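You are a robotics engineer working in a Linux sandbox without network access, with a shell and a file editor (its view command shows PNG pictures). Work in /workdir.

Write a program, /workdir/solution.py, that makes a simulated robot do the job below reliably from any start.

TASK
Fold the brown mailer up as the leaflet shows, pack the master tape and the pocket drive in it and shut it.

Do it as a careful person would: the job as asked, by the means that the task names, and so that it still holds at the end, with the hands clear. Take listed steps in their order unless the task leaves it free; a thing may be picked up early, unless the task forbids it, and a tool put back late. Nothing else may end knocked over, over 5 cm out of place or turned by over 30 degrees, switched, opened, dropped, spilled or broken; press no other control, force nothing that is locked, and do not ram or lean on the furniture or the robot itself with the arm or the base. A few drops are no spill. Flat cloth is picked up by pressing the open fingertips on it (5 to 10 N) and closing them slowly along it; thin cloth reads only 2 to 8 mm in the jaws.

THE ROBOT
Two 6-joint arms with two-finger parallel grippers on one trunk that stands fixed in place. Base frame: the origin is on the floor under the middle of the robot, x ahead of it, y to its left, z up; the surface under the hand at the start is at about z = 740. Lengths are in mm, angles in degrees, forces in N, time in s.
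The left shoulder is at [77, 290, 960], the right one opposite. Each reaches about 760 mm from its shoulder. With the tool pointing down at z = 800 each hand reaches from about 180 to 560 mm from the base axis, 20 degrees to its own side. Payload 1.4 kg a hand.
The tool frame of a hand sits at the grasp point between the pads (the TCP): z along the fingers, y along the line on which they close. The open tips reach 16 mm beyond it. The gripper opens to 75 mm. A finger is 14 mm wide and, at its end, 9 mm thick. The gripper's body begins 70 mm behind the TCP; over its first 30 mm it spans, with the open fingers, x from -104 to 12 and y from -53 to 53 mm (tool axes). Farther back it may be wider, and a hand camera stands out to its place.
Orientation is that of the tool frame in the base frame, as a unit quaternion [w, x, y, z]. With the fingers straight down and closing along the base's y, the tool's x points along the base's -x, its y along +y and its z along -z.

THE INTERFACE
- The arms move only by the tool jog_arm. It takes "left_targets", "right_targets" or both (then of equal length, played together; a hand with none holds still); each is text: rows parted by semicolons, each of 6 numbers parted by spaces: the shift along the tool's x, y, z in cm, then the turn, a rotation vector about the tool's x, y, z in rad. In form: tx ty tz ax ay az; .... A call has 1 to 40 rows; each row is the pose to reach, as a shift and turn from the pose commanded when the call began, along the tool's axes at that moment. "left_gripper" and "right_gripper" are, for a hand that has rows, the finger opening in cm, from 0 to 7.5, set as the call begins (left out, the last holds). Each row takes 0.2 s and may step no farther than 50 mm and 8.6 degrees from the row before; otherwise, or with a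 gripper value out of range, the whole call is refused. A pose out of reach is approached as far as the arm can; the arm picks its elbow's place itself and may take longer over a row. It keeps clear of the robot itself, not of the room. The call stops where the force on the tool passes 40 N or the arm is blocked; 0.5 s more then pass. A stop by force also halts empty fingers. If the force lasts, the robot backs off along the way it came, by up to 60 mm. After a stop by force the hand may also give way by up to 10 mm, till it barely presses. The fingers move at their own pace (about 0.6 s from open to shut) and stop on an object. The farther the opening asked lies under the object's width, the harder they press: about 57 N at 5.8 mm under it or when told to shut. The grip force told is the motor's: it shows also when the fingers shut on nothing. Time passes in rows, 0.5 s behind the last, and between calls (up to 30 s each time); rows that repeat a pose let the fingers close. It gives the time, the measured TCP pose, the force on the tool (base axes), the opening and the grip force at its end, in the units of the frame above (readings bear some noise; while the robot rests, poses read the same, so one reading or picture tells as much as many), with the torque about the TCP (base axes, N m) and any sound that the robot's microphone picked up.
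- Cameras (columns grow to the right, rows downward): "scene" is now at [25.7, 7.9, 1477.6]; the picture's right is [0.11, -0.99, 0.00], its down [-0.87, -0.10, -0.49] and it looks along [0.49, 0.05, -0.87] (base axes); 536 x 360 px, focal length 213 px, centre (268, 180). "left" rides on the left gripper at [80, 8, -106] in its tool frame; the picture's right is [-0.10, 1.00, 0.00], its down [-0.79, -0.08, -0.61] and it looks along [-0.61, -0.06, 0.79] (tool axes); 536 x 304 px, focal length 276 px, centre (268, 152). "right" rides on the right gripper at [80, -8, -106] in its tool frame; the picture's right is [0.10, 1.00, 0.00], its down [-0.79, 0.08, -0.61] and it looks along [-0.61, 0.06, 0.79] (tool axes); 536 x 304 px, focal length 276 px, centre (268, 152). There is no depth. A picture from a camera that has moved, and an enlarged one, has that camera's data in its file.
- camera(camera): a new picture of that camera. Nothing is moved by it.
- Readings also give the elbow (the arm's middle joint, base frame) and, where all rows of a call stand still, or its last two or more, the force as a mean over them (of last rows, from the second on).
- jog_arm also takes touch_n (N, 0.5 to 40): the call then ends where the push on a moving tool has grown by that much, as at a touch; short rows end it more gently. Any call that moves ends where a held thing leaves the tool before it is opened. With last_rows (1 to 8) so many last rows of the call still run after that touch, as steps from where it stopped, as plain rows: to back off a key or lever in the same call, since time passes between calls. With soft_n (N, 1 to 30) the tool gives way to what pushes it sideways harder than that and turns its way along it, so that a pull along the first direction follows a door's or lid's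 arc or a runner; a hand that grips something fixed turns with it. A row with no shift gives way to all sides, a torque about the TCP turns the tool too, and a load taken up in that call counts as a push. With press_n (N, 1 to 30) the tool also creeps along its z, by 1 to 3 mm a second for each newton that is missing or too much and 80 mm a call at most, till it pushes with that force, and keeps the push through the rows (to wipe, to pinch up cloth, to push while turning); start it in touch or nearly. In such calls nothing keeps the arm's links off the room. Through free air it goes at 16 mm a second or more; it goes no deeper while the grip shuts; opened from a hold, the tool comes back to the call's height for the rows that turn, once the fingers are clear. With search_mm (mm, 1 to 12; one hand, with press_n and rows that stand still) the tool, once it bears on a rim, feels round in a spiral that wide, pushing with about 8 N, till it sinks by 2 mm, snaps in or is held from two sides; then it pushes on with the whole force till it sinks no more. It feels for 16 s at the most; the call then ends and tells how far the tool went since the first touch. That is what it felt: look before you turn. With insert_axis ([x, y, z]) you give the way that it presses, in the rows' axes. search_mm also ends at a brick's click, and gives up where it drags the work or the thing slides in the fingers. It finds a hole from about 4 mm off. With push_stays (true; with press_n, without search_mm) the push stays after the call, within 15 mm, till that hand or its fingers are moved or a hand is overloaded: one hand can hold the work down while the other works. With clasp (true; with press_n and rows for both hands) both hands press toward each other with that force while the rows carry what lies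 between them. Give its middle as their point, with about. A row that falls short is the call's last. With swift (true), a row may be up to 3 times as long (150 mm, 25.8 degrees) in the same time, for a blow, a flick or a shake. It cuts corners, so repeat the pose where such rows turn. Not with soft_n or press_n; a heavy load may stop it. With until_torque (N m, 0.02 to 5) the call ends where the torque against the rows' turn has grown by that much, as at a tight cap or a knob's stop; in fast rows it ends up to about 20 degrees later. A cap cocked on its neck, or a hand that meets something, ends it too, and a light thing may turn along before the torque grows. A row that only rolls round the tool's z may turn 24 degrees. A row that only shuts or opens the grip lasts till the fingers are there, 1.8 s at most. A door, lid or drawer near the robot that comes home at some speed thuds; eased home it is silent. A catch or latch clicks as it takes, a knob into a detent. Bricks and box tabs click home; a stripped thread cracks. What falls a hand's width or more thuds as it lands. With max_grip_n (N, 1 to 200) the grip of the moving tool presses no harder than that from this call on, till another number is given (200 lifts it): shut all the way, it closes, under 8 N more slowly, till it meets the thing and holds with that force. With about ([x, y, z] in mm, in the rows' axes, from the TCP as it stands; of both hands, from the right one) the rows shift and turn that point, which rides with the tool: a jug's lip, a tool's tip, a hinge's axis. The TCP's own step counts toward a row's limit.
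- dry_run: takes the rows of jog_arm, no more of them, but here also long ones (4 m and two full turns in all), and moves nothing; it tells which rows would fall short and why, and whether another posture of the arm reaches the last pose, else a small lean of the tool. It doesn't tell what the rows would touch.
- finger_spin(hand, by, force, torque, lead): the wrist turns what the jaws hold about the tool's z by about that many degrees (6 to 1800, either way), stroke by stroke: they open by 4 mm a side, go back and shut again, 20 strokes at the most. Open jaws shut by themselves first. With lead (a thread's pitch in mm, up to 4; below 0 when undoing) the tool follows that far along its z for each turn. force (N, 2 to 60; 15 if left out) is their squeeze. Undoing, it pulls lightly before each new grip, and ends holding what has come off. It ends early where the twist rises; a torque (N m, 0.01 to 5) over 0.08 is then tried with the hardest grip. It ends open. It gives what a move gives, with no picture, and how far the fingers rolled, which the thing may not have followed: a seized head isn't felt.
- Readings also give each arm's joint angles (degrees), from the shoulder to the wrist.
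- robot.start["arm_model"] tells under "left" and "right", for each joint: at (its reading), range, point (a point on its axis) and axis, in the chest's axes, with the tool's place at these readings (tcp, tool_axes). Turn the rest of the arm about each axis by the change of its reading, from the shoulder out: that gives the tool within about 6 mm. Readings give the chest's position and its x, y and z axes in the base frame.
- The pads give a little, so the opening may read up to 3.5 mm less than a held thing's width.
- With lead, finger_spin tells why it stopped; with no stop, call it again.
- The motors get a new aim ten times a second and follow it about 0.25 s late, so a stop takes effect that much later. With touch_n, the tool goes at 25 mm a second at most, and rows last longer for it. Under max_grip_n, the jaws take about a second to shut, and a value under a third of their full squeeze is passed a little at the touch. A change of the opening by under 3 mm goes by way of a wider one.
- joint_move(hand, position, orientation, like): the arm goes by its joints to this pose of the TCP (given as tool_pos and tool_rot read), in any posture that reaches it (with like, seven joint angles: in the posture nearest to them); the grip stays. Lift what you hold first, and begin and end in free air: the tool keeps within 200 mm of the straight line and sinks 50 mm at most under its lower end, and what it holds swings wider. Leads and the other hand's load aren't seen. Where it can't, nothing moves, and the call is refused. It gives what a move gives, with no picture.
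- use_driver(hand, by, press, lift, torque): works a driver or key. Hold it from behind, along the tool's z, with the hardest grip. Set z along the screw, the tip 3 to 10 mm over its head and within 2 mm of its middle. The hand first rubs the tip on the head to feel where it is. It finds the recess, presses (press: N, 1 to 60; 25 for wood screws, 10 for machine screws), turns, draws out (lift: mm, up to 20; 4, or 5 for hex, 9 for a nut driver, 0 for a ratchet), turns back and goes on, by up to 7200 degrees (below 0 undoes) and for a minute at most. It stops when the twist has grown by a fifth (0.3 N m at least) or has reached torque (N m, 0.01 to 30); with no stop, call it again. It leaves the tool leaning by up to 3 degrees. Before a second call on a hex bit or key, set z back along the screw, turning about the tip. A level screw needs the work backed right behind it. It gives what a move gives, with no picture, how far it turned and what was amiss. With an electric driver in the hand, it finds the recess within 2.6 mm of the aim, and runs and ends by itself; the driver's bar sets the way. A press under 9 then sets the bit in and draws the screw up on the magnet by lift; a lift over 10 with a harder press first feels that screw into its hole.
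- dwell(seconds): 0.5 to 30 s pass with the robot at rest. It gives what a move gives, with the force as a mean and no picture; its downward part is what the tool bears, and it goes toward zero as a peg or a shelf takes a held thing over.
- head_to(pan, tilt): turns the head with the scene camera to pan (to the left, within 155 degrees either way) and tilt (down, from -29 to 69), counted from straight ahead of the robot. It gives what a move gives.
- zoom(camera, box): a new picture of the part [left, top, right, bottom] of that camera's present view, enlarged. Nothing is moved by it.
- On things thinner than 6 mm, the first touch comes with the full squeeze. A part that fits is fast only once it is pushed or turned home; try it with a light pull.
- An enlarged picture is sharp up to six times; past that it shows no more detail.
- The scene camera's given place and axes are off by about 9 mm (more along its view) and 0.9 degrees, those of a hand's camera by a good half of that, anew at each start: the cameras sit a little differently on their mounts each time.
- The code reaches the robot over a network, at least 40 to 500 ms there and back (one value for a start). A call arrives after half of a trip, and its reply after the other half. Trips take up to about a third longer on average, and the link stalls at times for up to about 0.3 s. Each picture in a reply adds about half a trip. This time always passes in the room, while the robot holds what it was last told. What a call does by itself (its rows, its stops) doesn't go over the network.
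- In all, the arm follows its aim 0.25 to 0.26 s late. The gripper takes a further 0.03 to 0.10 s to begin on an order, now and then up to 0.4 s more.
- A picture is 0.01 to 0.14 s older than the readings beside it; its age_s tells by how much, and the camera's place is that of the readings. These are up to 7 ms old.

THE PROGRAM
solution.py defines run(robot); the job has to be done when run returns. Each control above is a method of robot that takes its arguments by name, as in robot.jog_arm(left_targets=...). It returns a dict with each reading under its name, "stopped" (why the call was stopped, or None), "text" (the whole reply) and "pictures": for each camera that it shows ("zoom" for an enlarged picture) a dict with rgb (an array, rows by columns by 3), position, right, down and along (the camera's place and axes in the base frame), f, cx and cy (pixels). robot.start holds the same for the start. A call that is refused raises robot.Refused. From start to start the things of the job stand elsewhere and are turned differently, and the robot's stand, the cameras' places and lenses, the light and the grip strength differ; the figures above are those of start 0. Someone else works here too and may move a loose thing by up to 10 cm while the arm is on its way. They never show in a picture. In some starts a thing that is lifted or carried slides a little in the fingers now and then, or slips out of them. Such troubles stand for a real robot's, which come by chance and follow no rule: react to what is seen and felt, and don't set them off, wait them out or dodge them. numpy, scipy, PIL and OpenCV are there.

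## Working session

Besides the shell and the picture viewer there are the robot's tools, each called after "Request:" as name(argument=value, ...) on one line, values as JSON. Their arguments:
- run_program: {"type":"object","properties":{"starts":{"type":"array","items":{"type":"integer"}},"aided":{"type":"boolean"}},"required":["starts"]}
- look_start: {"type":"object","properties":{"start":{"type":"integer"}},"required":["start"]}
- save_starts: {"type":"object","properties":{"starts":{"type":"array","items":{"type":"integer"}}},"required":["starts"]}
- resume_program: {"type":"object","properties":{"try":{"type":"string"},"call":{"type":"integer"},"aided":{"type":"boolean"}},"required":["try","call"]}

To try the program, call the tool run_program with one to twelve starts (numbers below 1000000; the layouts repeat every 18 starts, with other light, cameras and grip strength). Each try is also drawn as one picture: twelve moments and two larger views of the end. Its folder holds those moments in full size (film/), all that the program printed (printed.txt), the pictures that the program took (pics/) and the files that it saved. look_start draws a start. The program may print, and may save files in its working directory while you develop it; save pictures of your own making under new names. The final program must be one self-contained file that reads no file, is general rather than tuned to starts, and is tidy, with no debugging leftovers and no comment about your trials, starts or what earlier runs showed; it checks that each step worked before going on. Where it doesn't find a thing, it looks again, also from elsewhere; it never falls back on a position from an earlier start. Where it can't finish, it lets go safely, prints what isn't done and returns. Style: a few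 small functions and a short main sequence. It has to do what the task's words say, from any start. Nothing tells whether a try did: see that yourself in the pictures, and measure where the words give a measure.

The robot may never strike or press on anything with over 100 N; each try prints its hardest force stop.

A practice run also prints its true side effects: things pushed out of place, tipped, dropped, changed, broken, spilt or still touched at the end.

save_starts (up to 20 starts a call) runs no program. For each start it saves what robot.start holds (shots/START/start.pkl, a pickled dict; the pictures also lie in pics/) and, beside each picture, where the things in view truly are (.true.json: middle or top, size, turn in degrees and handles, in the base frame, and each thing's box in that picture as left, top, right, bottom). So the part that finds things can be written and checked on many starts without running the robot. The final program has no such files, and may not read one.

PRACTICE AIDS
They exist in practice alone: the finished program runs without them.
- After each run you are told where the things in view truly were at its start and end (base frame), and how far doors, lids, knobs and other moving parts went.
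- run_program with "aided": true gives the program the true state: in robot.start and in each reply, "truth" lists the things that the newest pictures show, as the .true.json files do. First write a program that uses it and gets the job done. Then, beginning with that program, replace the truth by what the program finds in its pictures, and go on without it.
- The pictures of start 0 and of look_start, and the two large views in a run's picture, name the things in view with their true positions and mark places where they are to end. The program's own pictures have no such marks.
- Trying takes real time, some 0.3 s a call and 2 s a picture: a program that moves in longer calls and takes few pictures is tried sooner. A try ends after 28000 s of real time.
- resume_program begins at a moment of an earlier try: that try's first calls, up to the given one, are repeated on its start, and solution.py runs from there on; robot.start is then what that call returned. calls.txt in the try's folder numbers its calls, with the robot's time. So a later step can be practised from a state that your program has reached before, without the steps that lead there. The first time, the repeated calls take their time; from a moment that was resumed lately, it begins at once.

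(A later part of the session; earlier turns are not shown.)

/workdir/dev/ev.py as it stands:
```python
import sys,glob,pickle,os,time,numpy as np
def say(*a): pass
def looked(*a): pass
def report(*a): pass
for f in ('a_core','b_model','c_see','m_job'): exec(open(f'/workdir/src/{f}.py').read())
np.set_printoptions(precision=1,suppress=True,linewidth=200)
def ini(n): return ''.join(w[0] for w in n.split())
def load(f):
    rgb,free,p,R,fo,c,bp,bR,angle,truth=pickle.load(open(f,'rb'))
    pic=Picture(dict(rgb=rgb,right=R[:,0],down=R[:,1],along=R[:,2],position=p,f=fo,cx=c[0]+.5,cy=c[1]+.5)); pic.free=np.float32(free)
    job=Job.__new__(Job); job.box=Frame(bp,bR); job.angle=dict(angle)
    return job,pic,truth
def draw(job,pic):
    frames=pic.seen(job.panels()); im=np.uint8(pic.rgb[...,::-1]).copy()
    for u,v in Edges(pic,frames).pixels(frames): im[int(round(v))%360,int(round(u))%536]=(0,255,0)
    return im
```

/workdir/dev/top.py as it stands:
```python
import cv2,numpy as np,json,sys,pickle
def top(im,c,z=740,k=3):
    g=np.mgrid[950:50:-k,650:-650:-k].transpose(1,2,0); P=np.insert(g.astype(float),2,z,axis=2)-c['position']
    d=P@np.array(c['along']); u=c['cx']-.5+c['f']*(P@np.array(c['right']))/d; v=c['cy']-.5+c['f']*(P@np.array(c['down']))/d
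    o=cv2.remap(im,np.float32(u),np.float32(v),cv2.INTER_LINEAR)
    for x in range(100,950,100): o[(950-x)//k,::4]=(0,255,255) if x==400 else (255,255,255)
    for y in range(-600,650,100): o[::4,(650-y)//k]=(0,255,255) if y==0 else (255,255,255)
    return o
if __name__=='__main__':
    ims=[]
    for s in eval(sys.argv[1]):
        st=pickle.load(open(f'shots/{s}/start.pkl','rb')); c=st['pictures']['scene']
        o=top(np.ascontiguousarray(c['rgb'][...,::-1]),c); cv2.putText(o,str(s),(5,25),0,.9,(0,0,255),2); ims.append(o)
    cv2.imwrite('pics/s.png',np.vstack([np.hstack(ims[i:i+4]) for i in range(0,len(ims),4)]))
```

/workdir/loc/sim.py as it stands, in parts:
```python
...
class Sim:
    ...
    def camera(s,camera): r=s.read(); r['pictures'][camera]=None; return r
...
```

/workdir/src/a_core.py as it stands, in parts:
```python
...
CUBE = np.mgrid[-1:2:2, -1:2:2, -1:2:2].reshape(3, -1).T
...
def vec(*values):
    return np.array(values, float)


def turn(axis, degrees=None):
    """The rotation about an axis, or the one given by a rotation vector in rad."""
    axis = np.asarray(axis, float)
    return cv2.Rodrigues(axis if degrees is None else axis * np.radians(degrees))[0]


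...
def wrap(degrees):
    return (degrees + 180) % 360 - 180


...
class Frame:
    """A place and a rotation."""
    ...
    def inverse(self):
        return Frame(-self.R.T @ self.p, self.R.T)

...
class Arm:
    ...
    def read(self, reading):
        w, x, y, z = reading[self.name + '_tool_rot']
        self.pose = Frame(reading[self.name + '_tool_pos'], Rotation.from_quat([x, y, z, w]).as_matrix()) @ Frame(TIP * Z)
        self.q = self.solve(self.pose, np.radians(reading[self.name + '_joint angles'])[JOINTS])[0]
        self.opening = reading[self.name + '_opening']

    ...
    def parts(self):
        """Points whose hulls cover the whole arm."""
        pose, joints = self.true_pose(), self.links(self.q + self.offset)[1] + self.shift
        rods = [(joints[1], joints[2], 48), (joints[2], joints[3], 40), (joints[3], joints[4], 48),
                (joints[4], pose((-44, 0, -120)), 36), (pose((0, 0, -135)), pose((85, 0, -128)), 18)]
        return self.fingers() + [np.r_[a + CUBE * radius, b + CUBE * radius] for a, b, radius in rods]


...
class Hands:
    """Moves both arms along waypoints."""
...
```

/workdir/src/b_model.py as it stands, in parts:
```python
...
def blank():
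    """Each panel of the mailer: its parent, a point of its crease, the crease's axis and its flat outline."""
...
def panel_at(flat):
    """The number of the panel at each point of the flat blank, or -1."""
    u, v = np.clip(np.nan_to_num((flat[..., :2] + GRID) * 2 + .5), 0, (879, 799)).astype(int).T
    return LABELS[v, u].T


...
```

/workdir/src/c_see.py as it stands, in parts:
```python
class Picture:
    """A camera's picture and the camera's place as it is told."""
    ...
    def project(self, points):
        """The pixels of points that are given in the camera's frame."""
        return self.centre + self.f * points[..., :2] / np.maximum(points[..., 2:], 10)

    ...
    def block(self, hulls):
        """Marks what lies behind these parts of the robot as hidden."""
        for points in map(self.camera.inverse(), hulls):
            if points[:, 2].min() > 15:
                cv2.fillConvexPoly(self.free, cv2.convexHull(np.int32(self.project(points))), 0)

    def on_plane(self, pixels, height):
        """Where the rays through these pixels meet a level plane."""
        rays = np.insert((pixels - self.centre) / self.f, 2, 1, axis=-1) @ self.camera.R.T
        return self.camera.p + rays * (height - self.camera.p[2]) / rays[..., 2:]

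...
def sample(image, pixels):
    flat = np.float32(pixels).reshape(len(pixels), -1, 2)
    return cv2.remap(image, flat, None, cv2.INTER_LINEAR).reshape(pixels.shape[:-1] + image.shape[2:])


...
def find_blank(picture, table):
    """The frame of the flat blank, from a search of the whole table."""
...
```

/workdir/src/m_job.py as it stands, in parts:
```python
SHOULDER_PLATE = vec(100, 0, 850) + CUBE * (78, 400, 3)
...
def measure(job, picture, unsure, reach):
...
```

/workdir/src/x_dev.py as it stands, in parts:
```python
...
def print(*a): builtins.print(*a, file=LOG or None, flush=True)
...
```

```bash
cd /workdir && cat > dev/e2.py <<'E'
exec(open('/workdir/dev/ev.py').read())
rows=[];t0=time.time()
for d in sorted(glob.glob('runs/047*')):
    fs=sorted(glob.glob(d+'/look*.pkl')); out=[]
    for f in fs:
        job,pic,t=load(f)
        if job.angle['back wall']<50 or job.angle['tuck flap']>20 or 'old' in t['back wall'] and 'old' in t['left lid wing']: continue
        b=(job.angle['back wall'],job.angle['left lid wing'])
        measure(job,pic,{'back wall':(56,100),'left lid wing':(-24,48)},24)
        out.append('%s: %.0f>%.0f(%.0f%s) %.0f>%.0f(%.0f%s)'%(f[-7:-4],b[0],job.angle['back wall'],t['back wall']['now'],'?'*('old' in t['back wall']),b[1],job.angle['left lid wing'],t['left lid wing']['now'],'?'*('old' in t['left lid wing'])))
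    print(d[-8:],' | '.join(out))
print(time.time()-t0)
E
python3 dev/e2.py
```

```text
start102 106: 77>77(77?) 25>24(25) | 118: 72>72(73?) 24>25(25) | 137: 64>64(64?) 24>24(25) | 156: 63>75(76?) 24>24(23) | 171: 64>64(65?) 24>24(23) | 177: 92>92(92) 24>-24(-1) | 184: 91>90(90) 24>-24(-0) | 226: 90>90(91?) 24>7(8) | 232: 91>91(91) 23>7(8) | 244: 90>89(89?) 23>-5(-4) | 256: 89>88(89?) 23>-2(-4) | 262: 90>89(89) 23>-5(-4) | 274: 88>87(88?) 23>-6(-5) | 286: 87>87(88?) 22>-5(-4) | 292: 89>89(89) 22>-5(-4) | 304: 87>87(87?) 22>-5(-5)
_start12 114: 78>78(77) 19>19(19) | 126: 74>74(74?) 19>20(19) | 145: 66>66(66?) 18>19(19) | 164: 63>77(76?) 18>15(18) | 173: 62>74(74?) 18>19(19) | 174: 74>74(74?) 19>19(19) | 186: 73>73(73?) 18>18(19) | 192: 92>92(92) 18>-24(-1) | 199: 92>92(91) 18>-24(-0) | 250: 90>90(90?) 10>5(7) | 256: 90>90(90) 6>5(7) | 268: 88>88(88?) -4>-5(-4) | 280: 88>88(88?) -5>-5(-4) | 286: 89>88(88) -6>-5(-4) | 293: 87>86(85) -7>-5(-4) | 335: 87>86(86?) -5>-2(-4) | 350: 82>82(82?) -5>-4(-4) | 367: 82>82(82?) -4>-4(-4) | 375: 88>87(85) -7>-6(-2)
_start30 114: 77>77(77) 24>24(24) | 126: 73>73(73?) 24>24(24) | 145: 65>65(64?) 25>26(24) | 164: 76>76(76?) 24>25(24) | 170: 91>91(91) 24>-24(-1) | 177: 90>90(88) 24>-24(-0) | 198: 89>89(89?) 22>6(8) | 204: 90>89(89) 20>7(8) | 216: 88>88(88?) 20>-5(-3) | 228: 87>87(87?) 20>-2(-3) | 234: 89>88(88) 19>-1(-3) | 244: 88>87(86) 19>-6(-4) | 277: 84>83(83?) 18>-1(-4) | 292: 81>82(82?) 17>-4(-4) | 309: 82>82(82?) 15>-4(-4) | 317: 87>87(82) 15>-12(-1)
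_start48 114: 78>77(76) 25>25(25) | 126: 72>72(71?) 25>26(25) | 145: 65>65(65?) 26>27(25) | 164: 74>75(75?) 24>23(22) | 179: 68>62(63?) 24>23(22) | 185: 90>90(90) 24>-24(-2) | 192: 90>90(90) 24>-24(-2) | 221: 90>90(89?) 23>5(7) | 233: 89>89(89?) 21>5(7) | 239: 90>90(89) 17>6(7) | 251: 89>88(88?) 17>-5(-4) | 257: 89>89(88) 16>-6(-4) | 267: 89>89(88) 15>-8(-4) | 330: 88>88(87?) 14>-6(-4) | 342: 87>87(87?) 13>-5(-4) | 357: 83>82(82?) 13>-5(-4) | 374: 82>82(82?) 6>-5(-4) | 382: 88>88(86) 5>-11(-1)
_start66 108: 73>73(72) 17>16(16) | 120: 72>72(71?) 15>16(16) | 139: 66>66(66?) 15>17(16) | 158: 66>66(66?) 14>13(15) | 164: 92>92(93) 14>-24(-1) | 171: 92>92(91) 14>-24(-1) | 199: 91>91(91?) 8>5(6) | 205: 91>91(91) 5>4(6) | 217: 90>90(89?) 0>-5(-3) | 229: 89>89(89?) -0>-5(-3) | 235: 89>89(89) -1>-4(-3) | 242: 88>88(88) -2>-4(-3) | 277: 88>88(89?) -3>-2(-3) | 292: 84>84(84?) -3>-4(-2) | 309: 84>84(84?) -4>-4(-2) | 317: 88>86(85) -5>-4(-1)
_start84 114: 78>77(77) 16>16(16) | 126: 72>72(72?) 15>16(16) | 145: 65>65(65?) 15>13(16) | 164: 73>74(74?) 14>13(14) | 170: 90>90(90) 14>-24(0) | 177: 90>90(88) 13>-20(0) | 196: 89>89(89?) 7>7(8) | 202: 89>89(89) 6>5(8) | 212: 88>88(86) 0>-5(-3) | 231: 85>85(86?) -1>-1(-3) | 246: 81>81(82?) -2>-1(-3) | 263: 82>82(82?) -2>-1(-3) | 271: 88>87(84) -2>-5(-1)
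170.60005140304565
```

```bash
cd /workdir && python3 dev/top.py "[1,3,15,16,4,2,7,13,0,10,14,17]" && python3 -c "
import cv2
a=cv2.imread('/workdir/pics/s.png'); print(a.shape); cv2.imwrite('/workdir/pics/s.png',cv2.resize(a,None,fx=.92,fy=.92,interpolation=cv2.INTER_AREA))"
```

```text
(900, 1736, 3)
```

View /workdir/pics/s.png

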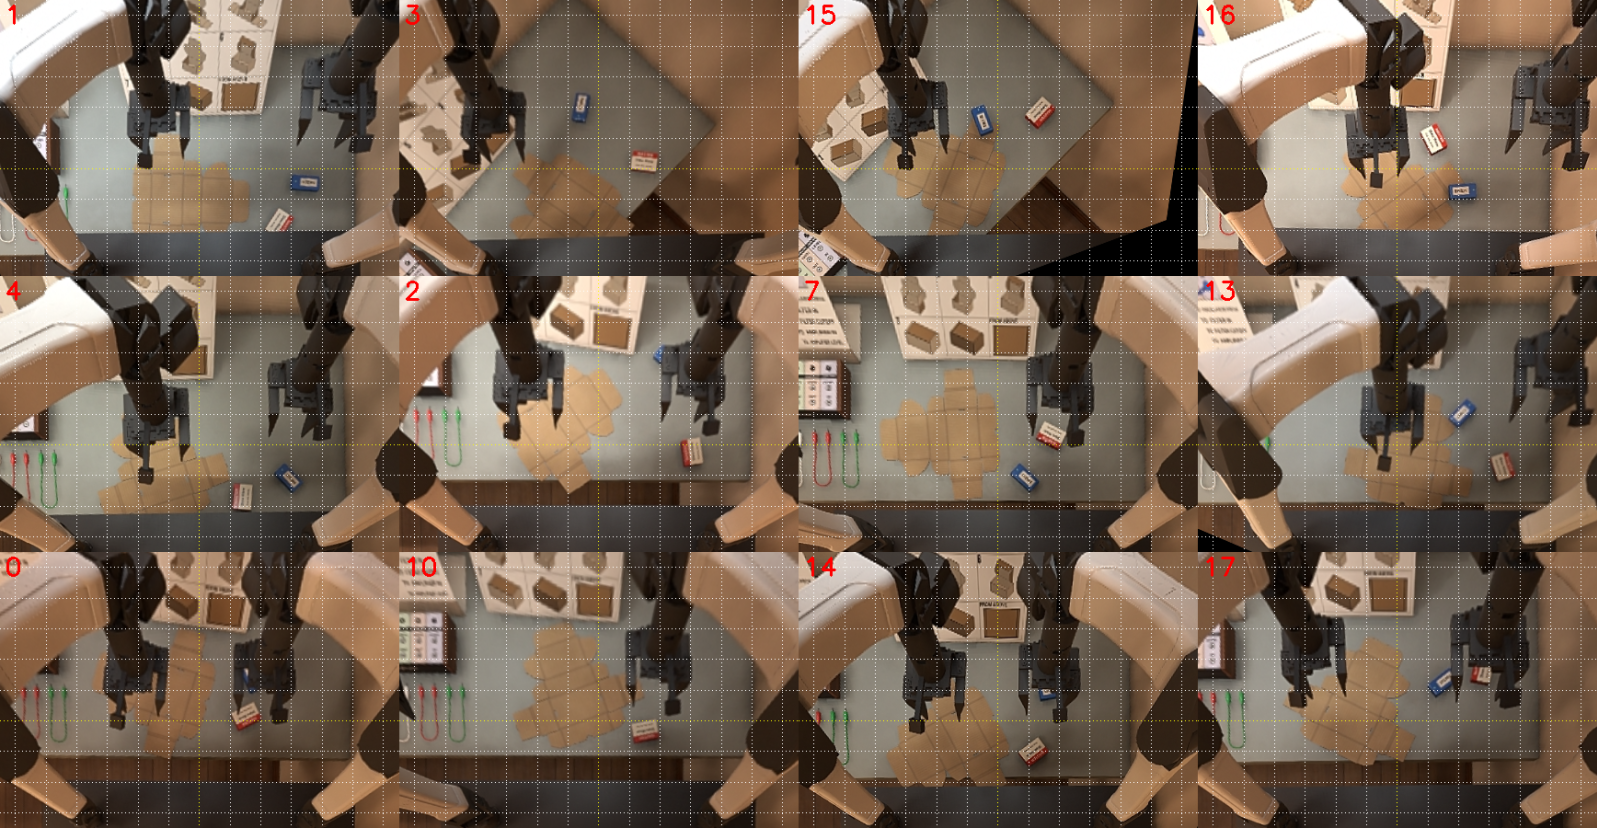

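```bash
cd /workdir && cat > dev/e3.py <<'E'
exec(open('/workdir/dev/ev.py').read())
S={'master tape':(80,58,17),'pocket drive':(88,46,16)}
ims=[]
for s in (12,30,66,102):
    fs=sorted(glob.glob(f'runs/047_start{s}/item*.pkl'))
    for f,n in ((fs[0],'master tape'),(fs[2],'pocket drive')):
        job,pic,t=load(f); off=job.box.p-t['brown mailer']['centre']; off[2]=job.box.p[2]-740
        F=Frame(t[n]['centre']+off+vec(0,0,S[n][2]/2),turn(Z,t[n]['yaw']))
        g=np.insert(np.mgrid[45:-45:-.25,-60:60:.25].transpose(1,2,0)[...,::-1],2,0,axis=2)
        im=sample(pic.rgb,pic.project(pic.camera.inverse()(F(g))))
        print(n,[im[int((45-y)*4),int((x+60)*4)].round() for x,y in ((0,-40),(-32,22),(-30,-23),(20,0),(-20,11),(36,-12))])
        im=np.uint8(im[...,::-1]).copy()
        for x in range(-50,60,10): im[::6,(x+60)*4]=(0,255,0) if x==0 else 255
        for y in range(-40,50,10): im[(45-y)*4,::6]=(0,255,0) if y==0 else 255
        ims.append(im)
cv2.imwrite('pics/s.png',np.vstack([np.hstack(ims[0:6:2]),np.hstack(ims[1:6:2])]))
E
python3 dev/e3.py
```

```text
master tape [array([72., 67., 59.], dtype=float32), array([141.,  37.,  28.], dtype=float32), array([166., 143., 114.], dtype=float32), array([23., 13.,  7.], dtype=float32), array([174., 152., 123.], dtype=float32), array([169., 145., 115.], dtype=float32)]
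pocket drive [array([113., 107.,  95.], dtype=float32), array([ 47.,  73., 116.], dtype=float32), array([82., 80., 71.], dtype=float32), array([49., 37., 31.], dtype=float32), array([ 42.,  70., 115.], dtype=float32), array([ 43.,  72., 117.], dtype=float32)]
master tape [array([83., 73., 66.], dtype=float32), array([158.,  40.,  31.], dtype=float32), array([193., 159., 135.], dtype=float32), array([62., 46., 39.], dtype=float32), array([208., 156., 135.], dtype=float32), array([196., 162., 137.], dtype=float32)]
pocket drive [array([133., 122., 112.], dtype=float32), array([ 54.,  80., 131.], dtype=float32), array([94., 85., 80.], dtype=float32), array([77., 63., 51.], dtype=float32), array([ 50.,  79., 135.], dtype=float32), array([ 52.,  76., 126.], dtype=float32)]
master tape [array([100.,  92.,  82.], dtype=float32), array([192.,  52.,  42.], dtype=float32), array([229., 194., 164.], dtype=float32), array([59., 43., 37.], dtype=float32), array([244., 205., 176.], dtype=float32), array([228., 194., 164.], dtype=float32)]
pocket drive [array([159., 152., 137.], dtype=float32), array([ 62.,  97., 160.], dtype=float32), array([115., 109., 100.], dtype=float32), array([151., 134., 127.], dtype=float32), array([ 61.,  99., 165.], dtype=float32), array([116., 132., 168.], dtype=float32)]
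master tape [array([85., 77., 65.], dtype=float32), array([183.,  47.,  35.], dtype=float32), array([213., 184., 148.], dtype=float32), array([231., 208., 183.], dtype=float32), array([206., 135., 110.], dtype=float32), array([207., 177., 144.], dtype=float32)]
pocket drive [array([150., 141., 122.], dtype=float32), array([ 52.,  81., 124.], dtype=float32), array([107., 104., 105.], dtype=float32), array([77., 64., 58.], dtype=float32), array([ 55.,  92., 147.], dtype=float32), array([ 99., 115., 138.], dtype=float32)]
```

View /workdir/pics/s.png

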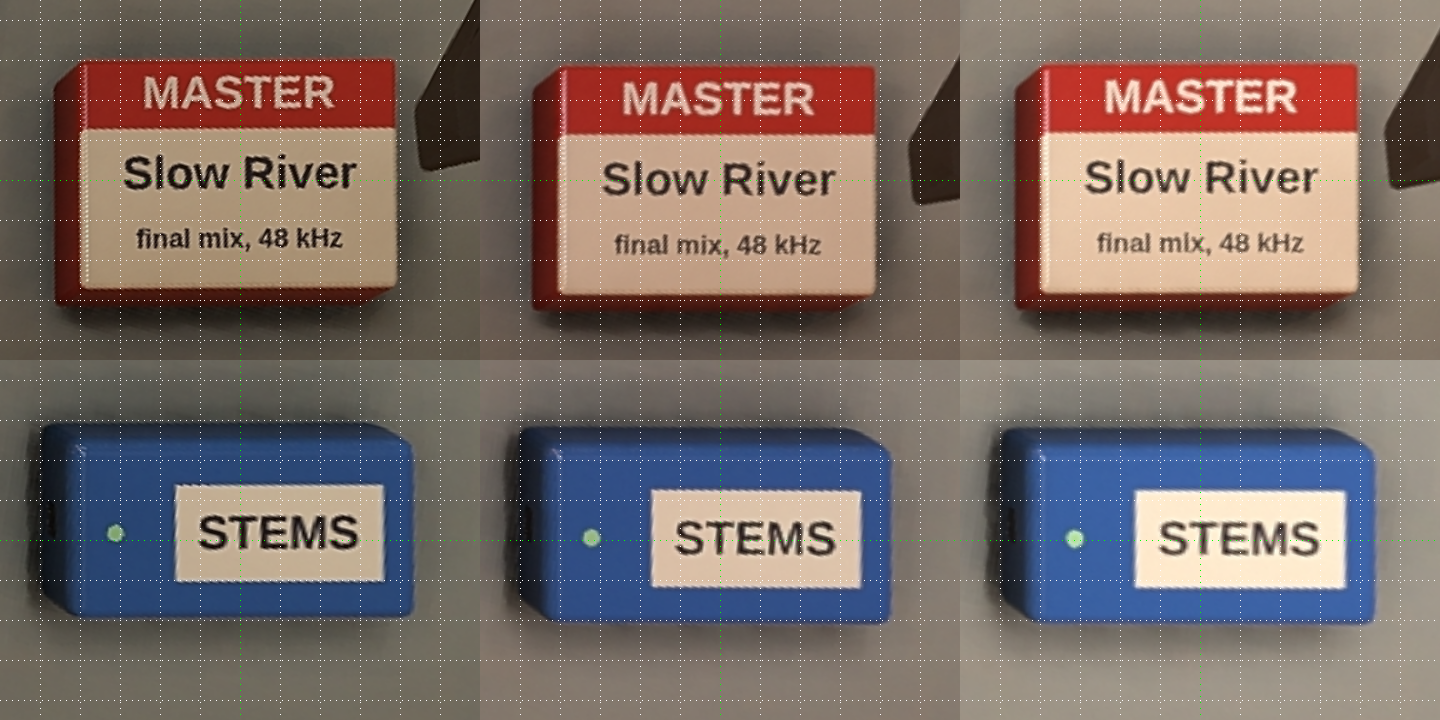

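```bash
cd /workdir && cat > src/d_table.py <<'E'


ITEMS = {'master tape': vec(80, 58, 17), 'pocket drive': vec(88, 46, 16)}
LOOKS = {'master tape': ((165, 45, 35), (0, -8), (39, 20)), 'pocket drive': ((52, 80, 130), (10, 0), (26, 12))}
GREY, CREAM = (100, 93, 82), (195, 168, 140)  # the table and the labels; LOOKS gives each body's colour and its label's middle and half size
SQUARE = vec(1, 1, 1, -1, -1, -1, -1, 1).reshape(4, 2)


def shades(rgb):
    """Colours as logarithms, so that the light's strength and cast only add to them."""
    red, green, blue = np.log(np.float32(rgb) + 10).transpose(2, 0, 1)
    return np.dstack([red - green, blue - green, green / 2])


def from_above(picture, image, middle, reach, step):
    """A view of a level square from above: its points, and the image at them."""
    points = middle + np.insert(np.mgrid[-reach:reach + 1:step, -reach:reach + 1:step], 2, 0, axis=0).T
    return points, sample(image, picture.project(picture.camera.inverse()(points)))


def item_pattern(name, yaw, foot, labelled):
    """An item as it looks from above, a pixel to the mm. Its lower face shows beside its top, shifted by foot."""
    colour, middle, half = LOOKS[name]
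    image, R = np.full((116, 116, 3), GREY, np.uint8), turn(Z, yaw)[:2, :2].T
    top = SQUARE * (ITEMS[name][:2] / 2 - 1) @ R + 57.5
    cv2.fillConvexPoly(image, cv2.convexHull(np.int32(np.r_[top, top + foot] * 16)), colour, shift=4)
    if labelled:
        cv2.fillConvexPoly(image, np.int32(((SQUARE * half + middle) @ R + 57.5) * 16), CREAM, shift=4)
    return image


def match_item(picture, name, middle, reach, step, yaws, labelled):
    """How well an item's top fits at the best place within reach of a point, that place and its yaw."""
    size, eye = 116 // step, picture.camera.p - middle
    image = np.dstack([cv2.GaussianBlur(picture.rgb, (0, 0), .4 * step * picture.f / np.linalg.norm(eye)), picture.free])
    points, view = from_above(picture, image, middle, reach + 58, step)
    view, seen = shades(view[..., :3]), view[..., 3] > .5
    view[~seen] = np.median(view[seen], axis=0) if seen.any() else 0
    disc = np.float32(np.hypot(*np.mgrid[:size, :size] - (size - 1) / 2) < size / 2)[..., None]

    def total(image, kernel):
        return cv2.matchTemplate(image, kernel, cv2.TM_CCORR)
    variance = total((view ** 2).sum(axis=2), disc) - sum(total(view[..., i], disc) ** 2 for i in range(3)) / disc.sum()
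    best = (-1,)
    for yaw in yaws:
        pattern = shades(cv2.resize(item_pattern(name, yaw, eye[:2] / eye[2] * ITEMS[name][2], labelled), (size, size), interpolation=cv2.INTER_AREA))
        pattern = (pattern - (pattern * disc).sum(axis=(0, 1)) / disc.sum()) * disc
        power = (pattern ** 2).sum()
        score = total(view, pattern) / np.sqrt(power * np.maximum(variance, power / 2))
        row, column = np.unravel_index(score.argmax(), score.shape)
        best = max(best, (score.max(), *points[row, column] + vec(1, 1, 0) * (size - 1) * step / 2, yaw))
    return best[0], vec(*best[1:4]), best[4]


def find_item(picture, name, near, reach, labelled=True):
    """How well an item fits within reach of a point under it, and the frame under its middle."""
    _, top, yaw = match_item(picture, name, near + ITEMS[name] * Z, reach, 4, range(0, 360, 10), labelled)
    score, top, yaw = match_item(picture, name, top, 6, 1, yaw + np.arange(-12, 13, 1.5), labelled)
    return score, Frame(top - ITEMS[name] * Z, turn(Z, yaw))
E
cat > dev/e4.py <<'E'
exec(open('/workdir/dev/ev.py').read()); exec(open('/workdir/src/d_table.py').read())
import json
if 'z' in sys.argv[1]:
  for d in sorted(glob.glob('runs/047*')):
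    out=[]
    for f in sorted(glob.glob(d+'/item*.pkl')):
        job,pic,t=load(f); off=job.box.p-t['brown mailer']['centre']; off[2]=job.box.p[2]-740
        for n in ITEMS:
            c=t[n]['centre']+off-ITEMS[n]*Z/2; px=pic.project(pic.camera.inverse()(c))
            if 'old' in t[n] or abs(px[0]-268)>130: continue
            t0=time.time(); s,F=find_item(pic,n,c+(13,-17,0),110); dt=time.time()-t0
            out.append('%s%s%s %.2f %s %.0f'%(f[-7:-4],n[0],'H' if pic.f<400 else '',s,(F.p-c)[:2].round().astype(int),wrap(F.yaw-t[n]['yaw'])))
    print(d[-8:],' | '.join(out),dt)
if 's' in sys.argv[1]:
  for d in sorted(glob.glob('shots/*'),key=lambda d:int(d[6:])):
    st=pickle.load(open(d+'/start.pkl','rb')); pic=Picture(st['pictures']['scene']); h=Hands(type('R',(),dict(start=st))())
    pic.block([SHOULDER_PLATE,*h.arm[1].parts(),*h.arm[-1].parts()])
    t={x['name']:x for x in json.load(open(glob.glob(d+'/pics/*scene.true.json')[0]))}; out=[]
    for n in ITEMS:
        t0=time.time(); s,F=find_item(pic,n,vec(450,-130,740),360); dt=time.time()-t0; s2,F2=find_item(pic,n,vec(450,-130,740),360,False)
        c=vec(*t[n]['centre']); vis=sample(pic.free,pic.project(pic.camera.inverse()(c+CUBE*(25,25,0)))).mean()
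        out.append('%s vis %.1f %.2f %s %4.0f plain %.2f %s'%(n[0],vis,s,(F.p-c)[:2].round().astype(int),wrap(F.yaw-t[n]['yaw']),s2,(F2.p-c)[:2].round().astype(int)))
    print(d[6:],' | '.join(out))
  print(dt)
E
python3 dev/e4.py zs
```

```text
start102 034m 0.79 [0 0] 0 | 041m 0.81 [ 0 -4] 0 | 043p 0.83 [ 0 -2] -0 | 050m 0.56 [44  4] -178 | 050p 0.16 [-78  10] 98 0.2651491165161133
_start12 034m 0.77 [2 0] 0 | 041m 0.81 [4 0] 0 | 043p 0.83 [0 1] -0 | 050m 0.64 [44 12] -178 | 050p 0.18 [-66  20] 102 | 337m 0.81 [2 0] 0 | 337p 0.19 [-68  22] 102 | 339mH 0.76 [-2 -4] 0 | 339pH 0.69 [-6 -2] 2 | 352m 0.59 [0 0] 0 | 354p 0.01 [ -66 -127] -155 | 356pH 0.81 [-4 -2] 2 | 369m 0.40 [-10   0] 3 | 369p 0.71 [0 0] 2 0.291928768157959
_start30 034m 0.79 [0 0] 0 | 041m 0.81 [0 0] 0 | 043p 0.84 [0 1] -0 | 050m 0.24 [  8 -20] -5 | 050p 0.11 [-70 -18] -83 | 279m 0.81 [-2  0] 0 | 279p 0.18 [-82  16] 100 | 281mH 0.77 [-2 -2] 0 | 294m 0.55 [0 0] -0 | 296p 0.01 [-106 -136] -36 | 298pH 0.81 [-2 -4] 0 | 311m 0.40 [-8  0] 1 | 311p 0.69 [0 0] -0 0.27189087867736816
_start48 034m 0.78 [0 0] 0 | 041m 0.81 [2 0] 0 | 043p 0.84 [0 0] -0 | 050m 0.50 [44  6] -178 | 050p 0.16 [-74  14] 100 | 344m 0.81 [0 0] 0 | 344p 0.18 [-78  18] 99 | 346mH 0.76 [-2 -4] -2 | 359m 0.57 [0 0] 0 | 361p 0.01 [ -62 -128] -156 | 363pH 0.79 [-4 -2] -1 | 376m 0.40 [-10   0] 3 | 376p 0.72 [-2  0] 0 0.285858154296875
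_start66 034m 0.77 [0 0] 0 | 041m 0.81 [0 0] 0 | 043p 0.84 [0 0] -0 | 050m 0.53 [44  8] -178 | 050p 0.16 [-76  14] 98 | 279m 0.81 [0 0] 0 | 279p 0.18 [-80  18] 99 | 281mH 0.75 [-2 -4] -2 | 294m 0.56 [0 0] -0 | 296p 0.01 [126 102] -38 | 298pH 0.68 [14  0] 179 | 311m 0.42 [-12   0] 2 | 311p 0.69 [0 1] 2 0.247344970703125
_start84 034m 0.81 [0 0] 0 | 034p 0.12 [-72  74] -94 | 041m 0.82 [ 0 -2] -0 | 043p 0.83 [-2 -1] -0 | 050m 0.67 [42 10] -179 | 050p 0.18 [-78  16] 98 | 233m 0.82 [ 0 -2] 1 | 233p 0.19 [-78  16] 98 | 235mH 0.75 [-4 -2] -0 | 248m 0.62 [0 1] 0 | 250p 0.02 [-38 -28] -53 | 252pH 0.78 [-4 -2] -1 | 265m 0.43 [-10   0] -2 | 265p 0.70 [0 0] 2 0.2892882823944092Traceback (most recent call last):
  File "/workdir/dev/e4.py", line 18, in <module>
    t={x['name']:x for x in json.load(open(glob.glob(d+'/pics/*scene.true.json')[0]))}; out=[]
       ~^^^^^^^^
TypeError: string indices must be integers, not 'str'
```

```bash
cd /workdir && sed -i "s/for x in json.load(open(glob.glob(d+'\/pics\/\*scene.true.json')\[0\]))}/for x in json.load(open(glob.glob(d+'\/pics\/*scene.true.json')[0]))['things']}/" dev/e4.py && python3 dev/e4.py s
```

```text
0 m vis 0.8 0.64 [10  4]    0 plain 0.29 [-158  -66] | p vis 0.0 0.33 [178 148]   20 plain 0.30 [-24 106]
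1 m vis 0.5 0.35 [ 16 -12]   -6 plain 0.22 [424 100] | p vis 1.0 0.79 [10 -8]    1 plain 0.52 [10 -8]
2 m vis 1.0 0.70 [16  2]   -1 plain 0.27 [-106   84] | p vis 0.0 0.30 [120 262]  -51 plain 0.39 [122 262]
3 m vis 1.0 0.55 [-124  -72]  149 plain 0.35 [-152  -30] | p vis 1.0 0.65 [-14  -4]    2 plain 0.44 [-12  -4]
4 m vis 1.0 0.33 [-4 22]   -2 plain -0.01 [ 200 -324] | p vis 1.0 0.77 [-8 22]    1 plain 0.49 [-8 20]
5 m vis 1.0 0.62 [ 4 -6]   -0 plain 0.31 [472 298] | p vis 1.0 0.75 [ 6 -6]    0 plain 0.44 [258 214]
6 m vis 1.0 0.74 [-12  12]    2 plain 0.30 [ 2 36] | p vis 0.2 0.29 [118 298]  150 plain 0.39 [100 284]
7 m vis 0.5 0.76 [-2 14]    2 plain 0.33 [-24  24] | p vis 1.0 0.81 [ 0 14]   -2 plain 0.56 [ 0 14]
8 m vis 1.0 0.42 [10  8]   -1 plain 0.27 [52 -4] | p vis 1.0 0.72 [6 6]   -2 plain 0.51 [8 6]
9 m vis 0.3 0.41 [-206  100] -160 plain 0.31 [-232  100] | p vis 1.0 0.78 [-10  18]    1 plain 0.60 [-10  20]
10 m vis 0.8 0.67 [16  0]   -4 plain 0.27 [-96 -82] | p vis 0.0 0.31 [-256  374] -101 plain 0.41 [-254  374]
11 m vis 0.8 0.38 [-232  448] -175 plain 0.21 [270 152] | p vis 1.0 0.74 [-24  -2]    2 plain 0.53 [-24   0]
12 m vis 1.0 0.77 [0 8]    0 plain 0.35 [-126   32] | p vis 0.5 0.69 [ 0 10]   -3 plain 0.53 [ 2 14]
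13 m vis 1.0 0.49 [-8 -6]   -1 plain 0.19 [  0 -32] | p vis 1.0 0.67 [-8 -8]   -2 plain 0.47 [ -8 -10]
14 m vis 1.0 0.82 [-2 10]    2 plain 0.43 [-22  -6] | p vis 0.0 0.29 [154 238]  -56 plain 0.37 [136 190]
15 m vis 1.0 0.86 [-2 -6]    1 plain 0.43 [-6 -8] | p vis 1.0 0.79 [-2 -6]    2 plain 0.62 [-2 -6]
16 m vis 1.0 0.71 [ 6 -4]   -1 plain 0.28 [ 18 -34] | p vis 1.0 0.77 [ 8 -4]    0 plain 0.57 [ 8 -2]
17 m vis 0.0 0.38 [-270  160]  102 plain 0.33 [-306   68] | p vis 0.5 0.30 [-6  2]  -49 plain 0.28 [ 2 30]
30 m vis 1.0 0.62 [-18 -14]   -2 plain 0.32 [-134   18] | p vis 0.5 0.28 [-266  392] -101 plain 0.41 [214 168]
48 m vis 1.0 0.59 [6 4]    0 plain 0.32 [-124   26] | p vis 1.0 0.81 [10  6]   -0 plain 0.57 [12  6]
66 m vis 1.0 0.55 [ 4 -4]   -2 plain 0.36 [-126   22] | p vis 0.5 0.58 [ 6 -4]   -4 plain 0.47 [8 4]
0.627824068069458
```

```bash
cd /workdir && python3 - <<'E'
s=open('src/d_table.py').read()
s=s.replace('''    """Colours as logarithms, so that the light's strength and cast only add to them."""''','''    """How far colours are redder than brown and bluer than grey, and how bright they are."""''')
s=s.replace("np.dstack([red - green, blue - green, green / 2])","np.dstack([np.maximum(red - green - .4, 0) * 1.3, np.maximum(blue - red, 0), green * .4])")
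open('src/d_table.py','w').write(s)
E
python3 dev/e4.py sz | cut -c1-330
```

```text
start102 034m 0.74 [0 0] 0 | 041m 0.77 [ 0 -2] 0 | 043p 0.82 [ 0 -2] -0 | 050m 0.52 [42  6] -178 | 050p 0.02 [-88   8] 82 0.18551230430603027
_start12 034m 0.72 [2 0] 0 | 041m 0.78 [2 0] 0 | 043p 0.83 [0 1] -0 | 050m 0.62 [46 10] 177 | 050p 0.02 [-70  38] 10 | 337m 0.78 [2 2] 0 | 337p 0.02 [-100   72] 56 | 339mH 0.73 [-2 -2] 0 | 339pH 0.64 [-6 -2] 2 | 352m 0.72 [0 0] 0 | 354p 0.00 [ -78 -121] -57 | 356pH 0.79 [-4 -2] 2 | 369m 0.32 [-2  0] 2 | 369p 0.68 [0 0] 2 0.17083
_start30 034m 0.75 [0 0] 0 | 041m 0.78 [0 0] 0 | 043p 0.83 [0 1] -0 | 050m 0.24 [  6 -16] -5 | 050p 0.00 [ -66 -125] -53 | 279m 0.78 [-2  0] 0 | 279p 0.02 [-94  38] -29 | 281mH 0.75 [-2 -2] 0 | 294m 0.70 [0 0] -0 | 296p 0.00 [ -74 -124] -62 | 298pH 0.77 [-2 -4] 0 | 311m 0.35 [-2  2] 4 | 311p 0.66 [0 0] -0 0.35416412353515625
_start48 034m 0.73 [0 0] 0 | 041m 0.76 [2 0] 0 | 043p 0.83 [0 0] -0 | 050m 0.46 [46  6] -178 | 050p 0.00 [ -76 -129] -58 | 344m 0.77 [0 0] 0 | 344p 0.02 [-92  42] -26 | 346mH 0.73 [-2 -4] 0 | 359m 0.70 [0 0] 0 | 361p 0.00 [ -82 -124] -58 | 363pH 0.78 [-4 -2] 0 | 376m 0.32 [-4  0] -2 | 376p 0.68 [-2  0] 0 0.2645730972290039
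_start66 034m 0.72 [0 0] 0 | 041m 0.77 [0 0] 0 | 043p 0.84 [0 0] -0 | 050m 0.48 [44  8] -177 | 050p 0.00 [ -78 -130] -58 | 279m 0.77 [0 0] 0 | 279p 0.02 [-94  42] -25 | 281mH 0.70 [-2 -4] -2 | 294m 0.71 [0 0] -0 | 296p 0.01 [ -78 -130] -58 | 298pH 0.63 [ 2 -2] 0 | 311m 0.35 [-6  1] 0 | 311p 0.65 [-2  1] 2 0.2671627998352051
_start84 034m 0.77 [0 0] 0 | 034p 0.01 [-88  96] -14 | 041m 0.79 [0 0] -0 | 043p 0.83 [-2 -1] -0 | 050m 0.64 [42 10] -179 | 050p 0.02 [-80  30] 9 | 233m 0.79 [-2  0] -0 | 233p 0.02 [-94  42] -22 | 235mH 0.70 [-4 -2] -0 | 248m 0.76 [0 1] 0 | 250p 0.00 [ -82 -136] -48 | 252pH 0.78 [-4 -2] -1 | 265m 0.37 [-4  0] 2 | 265p 0.67 [0 0]
0 m vis 0.8 0.58 [12  2]    0 plain 0.25 [-24 -14] | p vis 0.0 0.05 [216 268]  147 plain 0.02 [-278  -48]
1 m vis 0.5 0.24 [ 12 -10]   -4 plain 0.08 [-10 -44] | p vis 1.0 0.75 [10 -8]    1 plain 0.54 [10 -8]
2 m vis 1.0 0.54 [16  2]   -1 plain 0.24 [14 30] | p vis 0.0 0.06 [-386  318]  174 plain 0.02 [-396   10]
3 m vis 1.0 0.52 [-124  -74]  148 plain 0.27 [-152  -46] | p vis 1.0 0.44 [-16  -4]    2 plain 0.30 [-14  -4]
4 m vis 1.0 0.15 [-4 28]  -16 plain 0.06 [16 60] | p vis 1.0 0.56 [-8 22]    2 plain 0.38 [-8 22]
5 m vis 1.0 0.46 [ 2 -4]   -0 plain 0.15 [-12 -40] | p vis 1.0 0.68 [ 6 -6]    0 plain 0.48 [ 6 -4]
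6 m vis 1.0 0.64 [-12  12]    2 plain 0.24 [ 2 40] | p vis 0.2 0.12 [-10 -14]   66 plain 0.09 [-20 -22]
7 m vis 0.5 0.59 [-2 14]    2 plain 0.25 [-38  32] | p vis 1.0 0.76 [ 0 14]   -2 plain 0.53 [ 0 14]
8 m vis 1.0 0.30 [10  8]   -1 plain 0.09 [52 -4] | p vis 1.0 0.54 [6 6]   -2 plain 0.37 [6 6]
9 m vis 0.3 0.22 [-18  18]   -6 plain 0.12 [-232  100] | p vis 1.0 0.83 [-10  18]    1 plain 0.60 [-10  20]
10 m vis 0.8 0.51 [16 -2]   -5 plain 0.20 [-8 -6] | p vis 0.0 0.01 [-378  -66]  -26 plain 0.02 [-320  -56]
11 m vis 0.8 0.24 [-30   2]   -1 plain 0.08 [-242  -18] | p vis 1.0 0.61 [-24   0]   -0 plain 0.43 [-24   0]
12 m vis 1.0 0.60 [0 8]    0 plain 0.22 [28 24] | p vis 0.5 0.71 [-2 10]   -0 plain 0.55 [ 2 14]
13 m vis 1.0 0.30 [-8 -6]    2 plain 0.09 [ -2 -42] | p vis 1.0 0.61 [-8 -8]   -2 plain 0.43 [-8 -8]
14 m vis 1.0 0.80 [-2 10]    2 plain 0.39 [-30 -14] | p vis 0.0 0.05 [-70  70]   62 plain 0.03 [-12  36]
15 m vis 1.0 0.82 [-2 -4]    1 plain 0.35 [-20 -22] | p vis 1.0 0.79 [-4 -6]   -0 plain 0.59 [-2 -6]
16 m vis 1.0 0.51 [ 6 -4]   -1 plain 0.19 [ 14 -34] | p vis 1.0 0.58 [ 8 -4]   -0 plain 0.39 [ 8 -2]
17 m vis 0.0 0.23 [-300   16]   10 plain 0.14 [-306   66] | p vis 0.5 0.30 [18  2]   16 plain 0.24 [-2 24]
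30 m vis 1.0 0.46 [-18 -14]   -2 plain 0.18 [8 0] | p vis 0.5 0.24 [-16 -14]  174 plain 0.20 [-18   4]
48 m vis 1.0 0.41 [6 6]    0 plain 0.13 [-124   26] | p vis 1.0 0.79 [10  6]   -0 plain 0.57 [10  6]
66 m vis 1.0 0.36 [ 4 -4]    0 plain 0.16 [-126   22] | p vis 0.5 0.58 [ 6 -4]   -4 plain 0.44 [8 2]
0.4876108169555664
```

```bash
cd /workdir && python3 - <<'E'
s=open('src/d_table.py').read()
s=s.replace("np.maximum(red - green - .4, 0) * 1.3","np.maximum(red - green - .25, 0) * 1.3").replace("power / 2))","power / 4))")
s+='''

def depth(mask):
    """How far each cell of a map lies inside a region; below zero outside it."""
    inside, outside = (cv2.distanceTransform(np.uint8(cells), cv2.DIST_L2, 5) for cells in (mask, ~mask))
    return CELL * (inside - outside)


class Table:
    """A map of the table. It is the even grey surface round the flat blank."""

    def __init__(self, picture, blank):
        layers = np.dstack([picture.brown, picture.light, picture.free])
        self.points, view = from_above(picture, layers, vec(450, 0, blank.p[2]), 700, CELL)
        brown, light = (cv2.GaussianBlur(view[..., i], (0, 0), 1) for i in (0, 1))
        seen, from_card = depth(view[..., 2] > .5) > 15, -depth(panel_at(blank.inverse()(self.points)) >= 0)
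        even = seen & (np.hypot(*np.gradient(light)) < .04) & (from_card > 10)
        rim = even & (from_card < 50)
        even &= brown < np.median(brown[rim]) + .2
        patches = cv2.connectedComponents(cv2.morphologyEx(np.uint8(even), cv2.MORPH_OPEN, np.ones((3, 3))))[1]
        bare = np.isin(patches, patches[rim & (patches > 0) & (np.abs(light - np.median(light[rim])) < .3)])
        top = cv2.fillConvexPoly(np.zeros(bare.shape, np.uint8), cv2.convexHull(cv2.findNonZero(np.uint8(bare))), 1) > 0
        self.edge = depth(top) + CELL
        self.taken = (~top | seen & ~bare & (from_card > 25)) & (np.linalg.norm(self.points[..., :2], axis=2) > 480)

    def forget(self, point, radius):
        self.taken &= np.linalg.norm((self.points - point)[..., :2], axis=2) > radius

    def read(self, layer, points):
        return sample(layer, (points - self.points[0, 0])[..., :2] / CELL)

    def inside(self, points):
        """How far points lie inside the table's edges."""
        return self.read(self.edge, points)

    def clear(self, points):
        """How far points lie from the walls and from what stands at the back of the table."""
        return self.read(CELL - depth(self.taken), points)

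    def crop(self, picture):
        """Marks all but the table as hidden in a picture."""
        pixels = np.indices(picture.free.shape[::-1]).T
        picture.free *= self.inside(picture.on_plane(pixels, self.points[0, 0, 2] + 10)) > 0
'''
s=s.replace("SQUARE = ","CELL = 5  # of the table's map\nSQUARE = ")
open('src/d_table.py','w').write(s)
E
head -c 300 dev/true_poses.json; cat > dev/e5.py <<'E'
exec(open('/workdir/dev/ev.py').read()); exec(open('/workdir/src/d_table.py').read())
import json
def show(pic,T,tag):
    im=from_above(pic,pic.rgb,vec(450,0,740),700,5)[1][...,::-1].copy()
    im[T.taken]=im[T.taken]*.5+(0,0,110); im[np.abs(T.edge-2)<4]=(0,255,0)
    im=np.uint8(np.ascontiguousarray(im.transpose(1,0,2)[::-1,::-1][30:-65])); cv2.putText(im,tag,(3,15),0,.5,(0,255,255),1); return im
ims=[]
for d in sorted(glob.glob('shots/*'),key=lambda d:int(d[6:])):
    st=pickle.load(open(d+'/start.pkl','rb')); pic=Picture(st['pictures']['scene']); h=Hands(type('R',(),dict(start=st))())
    pic.block([SHOULDER_PLATE,*h.arm[1].parts(),*h.arm[-1].parts()])
    t={x['name']:x for x in json.load(open(glob.glob(d+'/pics/*scene.true.json')[0]))['things']}; out=[]
    B=find_blank(pic,740); T=Table(pic,B); T.crop(pic)
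    for n in ITEMS:
        s,F=find_item(pic,n,vec(450,-130,740),360); c=vec(*t[n]['centre']); T.forget(c,80)
        out.append('%s %.2f %s %4.0f'%(n[0],s,(F.p-c)[:2].round().astype(int),wrap(F.yaw-t[n]['yaw'])))
    print(d[6:],B.p[:2],' | '.join(out)); ims.append(show(pic,T,d[6:]))
for s in (12,66,102):
    job,pic,t=load(glob.glob(f'runs/047_start{s}/scene*.pkl')[0]); T=Table(pic,job.box); ims.append(show(pic,T,'r%d'%s))
cv2.imwrite('pics/s.png',np.vstack([np.hstack(ims[i:i+6]) for i in range(0,24,6)]))
E
python3 dev/e5.py
```

```text
[[475.7440996486274, 82.98276938864741, -15.586955835231183], [296.2678934832918, 112.92561635718256, 177.83911126793552], [424.67060669031355, 170.38548094167538, -146.19629374114527], [310.6611279116389, 95.60023547892737, 53.71589365870635], [279.57153080653177, 91.5930700425466, -73.3547450734090 [486.  82.] m 0.65 [10  2]   -2 | p 0.04 [190 178]  -79
1 [298. 106.] m 0.25 [14 -8]   -6 | p 0.82 [10 -8]    1
2 [450. 178.] m 0.56 [14  8]   -8 | p 0.07 [106 114]  124
3 [294.  86.] m 0.65 [-124  -74]  148 | p 0.63 [-16  -4]    2
4 [266. 114.] m 0.26 [-4 20]    1 | p 0.74 [-8 22]    2
5 [434.  30.] m 0.76 [ 4 -6]   -0 | p 0.80 [ 6 -6]    0
6 [346. 170.] m 0.75 [14 46] -178 | p 0.04 [-52 224]  121
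7 [434. 114.] m 0.75 [-2 14]    2 | p 0.81 [ 0 14]   -2
8 [334. -58.] m 0.55 [10  8]   -1 | p 0.73 [6 6]   -2
9 [406.  66.] m 0.35 [-18  18]   -6 | p 0.83 [-10  18]    1
10 [450.  66.] m 0.33 [16 30]  -30 | p 0.06 [190 364]  -49
11 [330.   6.] m 0.12 [308 162] -175 | p 0.06 [368 114]  -67
12 [374.  10.] m 0.69 [42 20] -178 | p 0.71 [-2 10]   -0
13 [314. -34.] m 0.55 [-8 -6]    2 | p 0.76 [-8 -8]   -2
14 [358. 106.] m 0.08 [ 62 106]  -88 | p 0.02 [-96 188] -101
15 [362. 114.] m 0.86 [-2 -6]    1 | p 0.79 [-4 -6]   -0
16 [262. -26.] m 0.69 [ 8 -4]   -1 | p 0.72 [ 8 -4]   -0
17 [402. 154.] m 0.13 [256 228]   10 | p 0.42 [18  2]   16
30 [366. -10.] m 0.67 [26 -2] -178 | p 0.35 [-16 -14]  174
48 [390.  10.] m 0.68 [8 4]    0 | p 0.79 [10  6]   -0
66 [386.  -2.] m 0.62 [ 4 -6]   -2 | p 0.64 [ 6 -6]   -4
```

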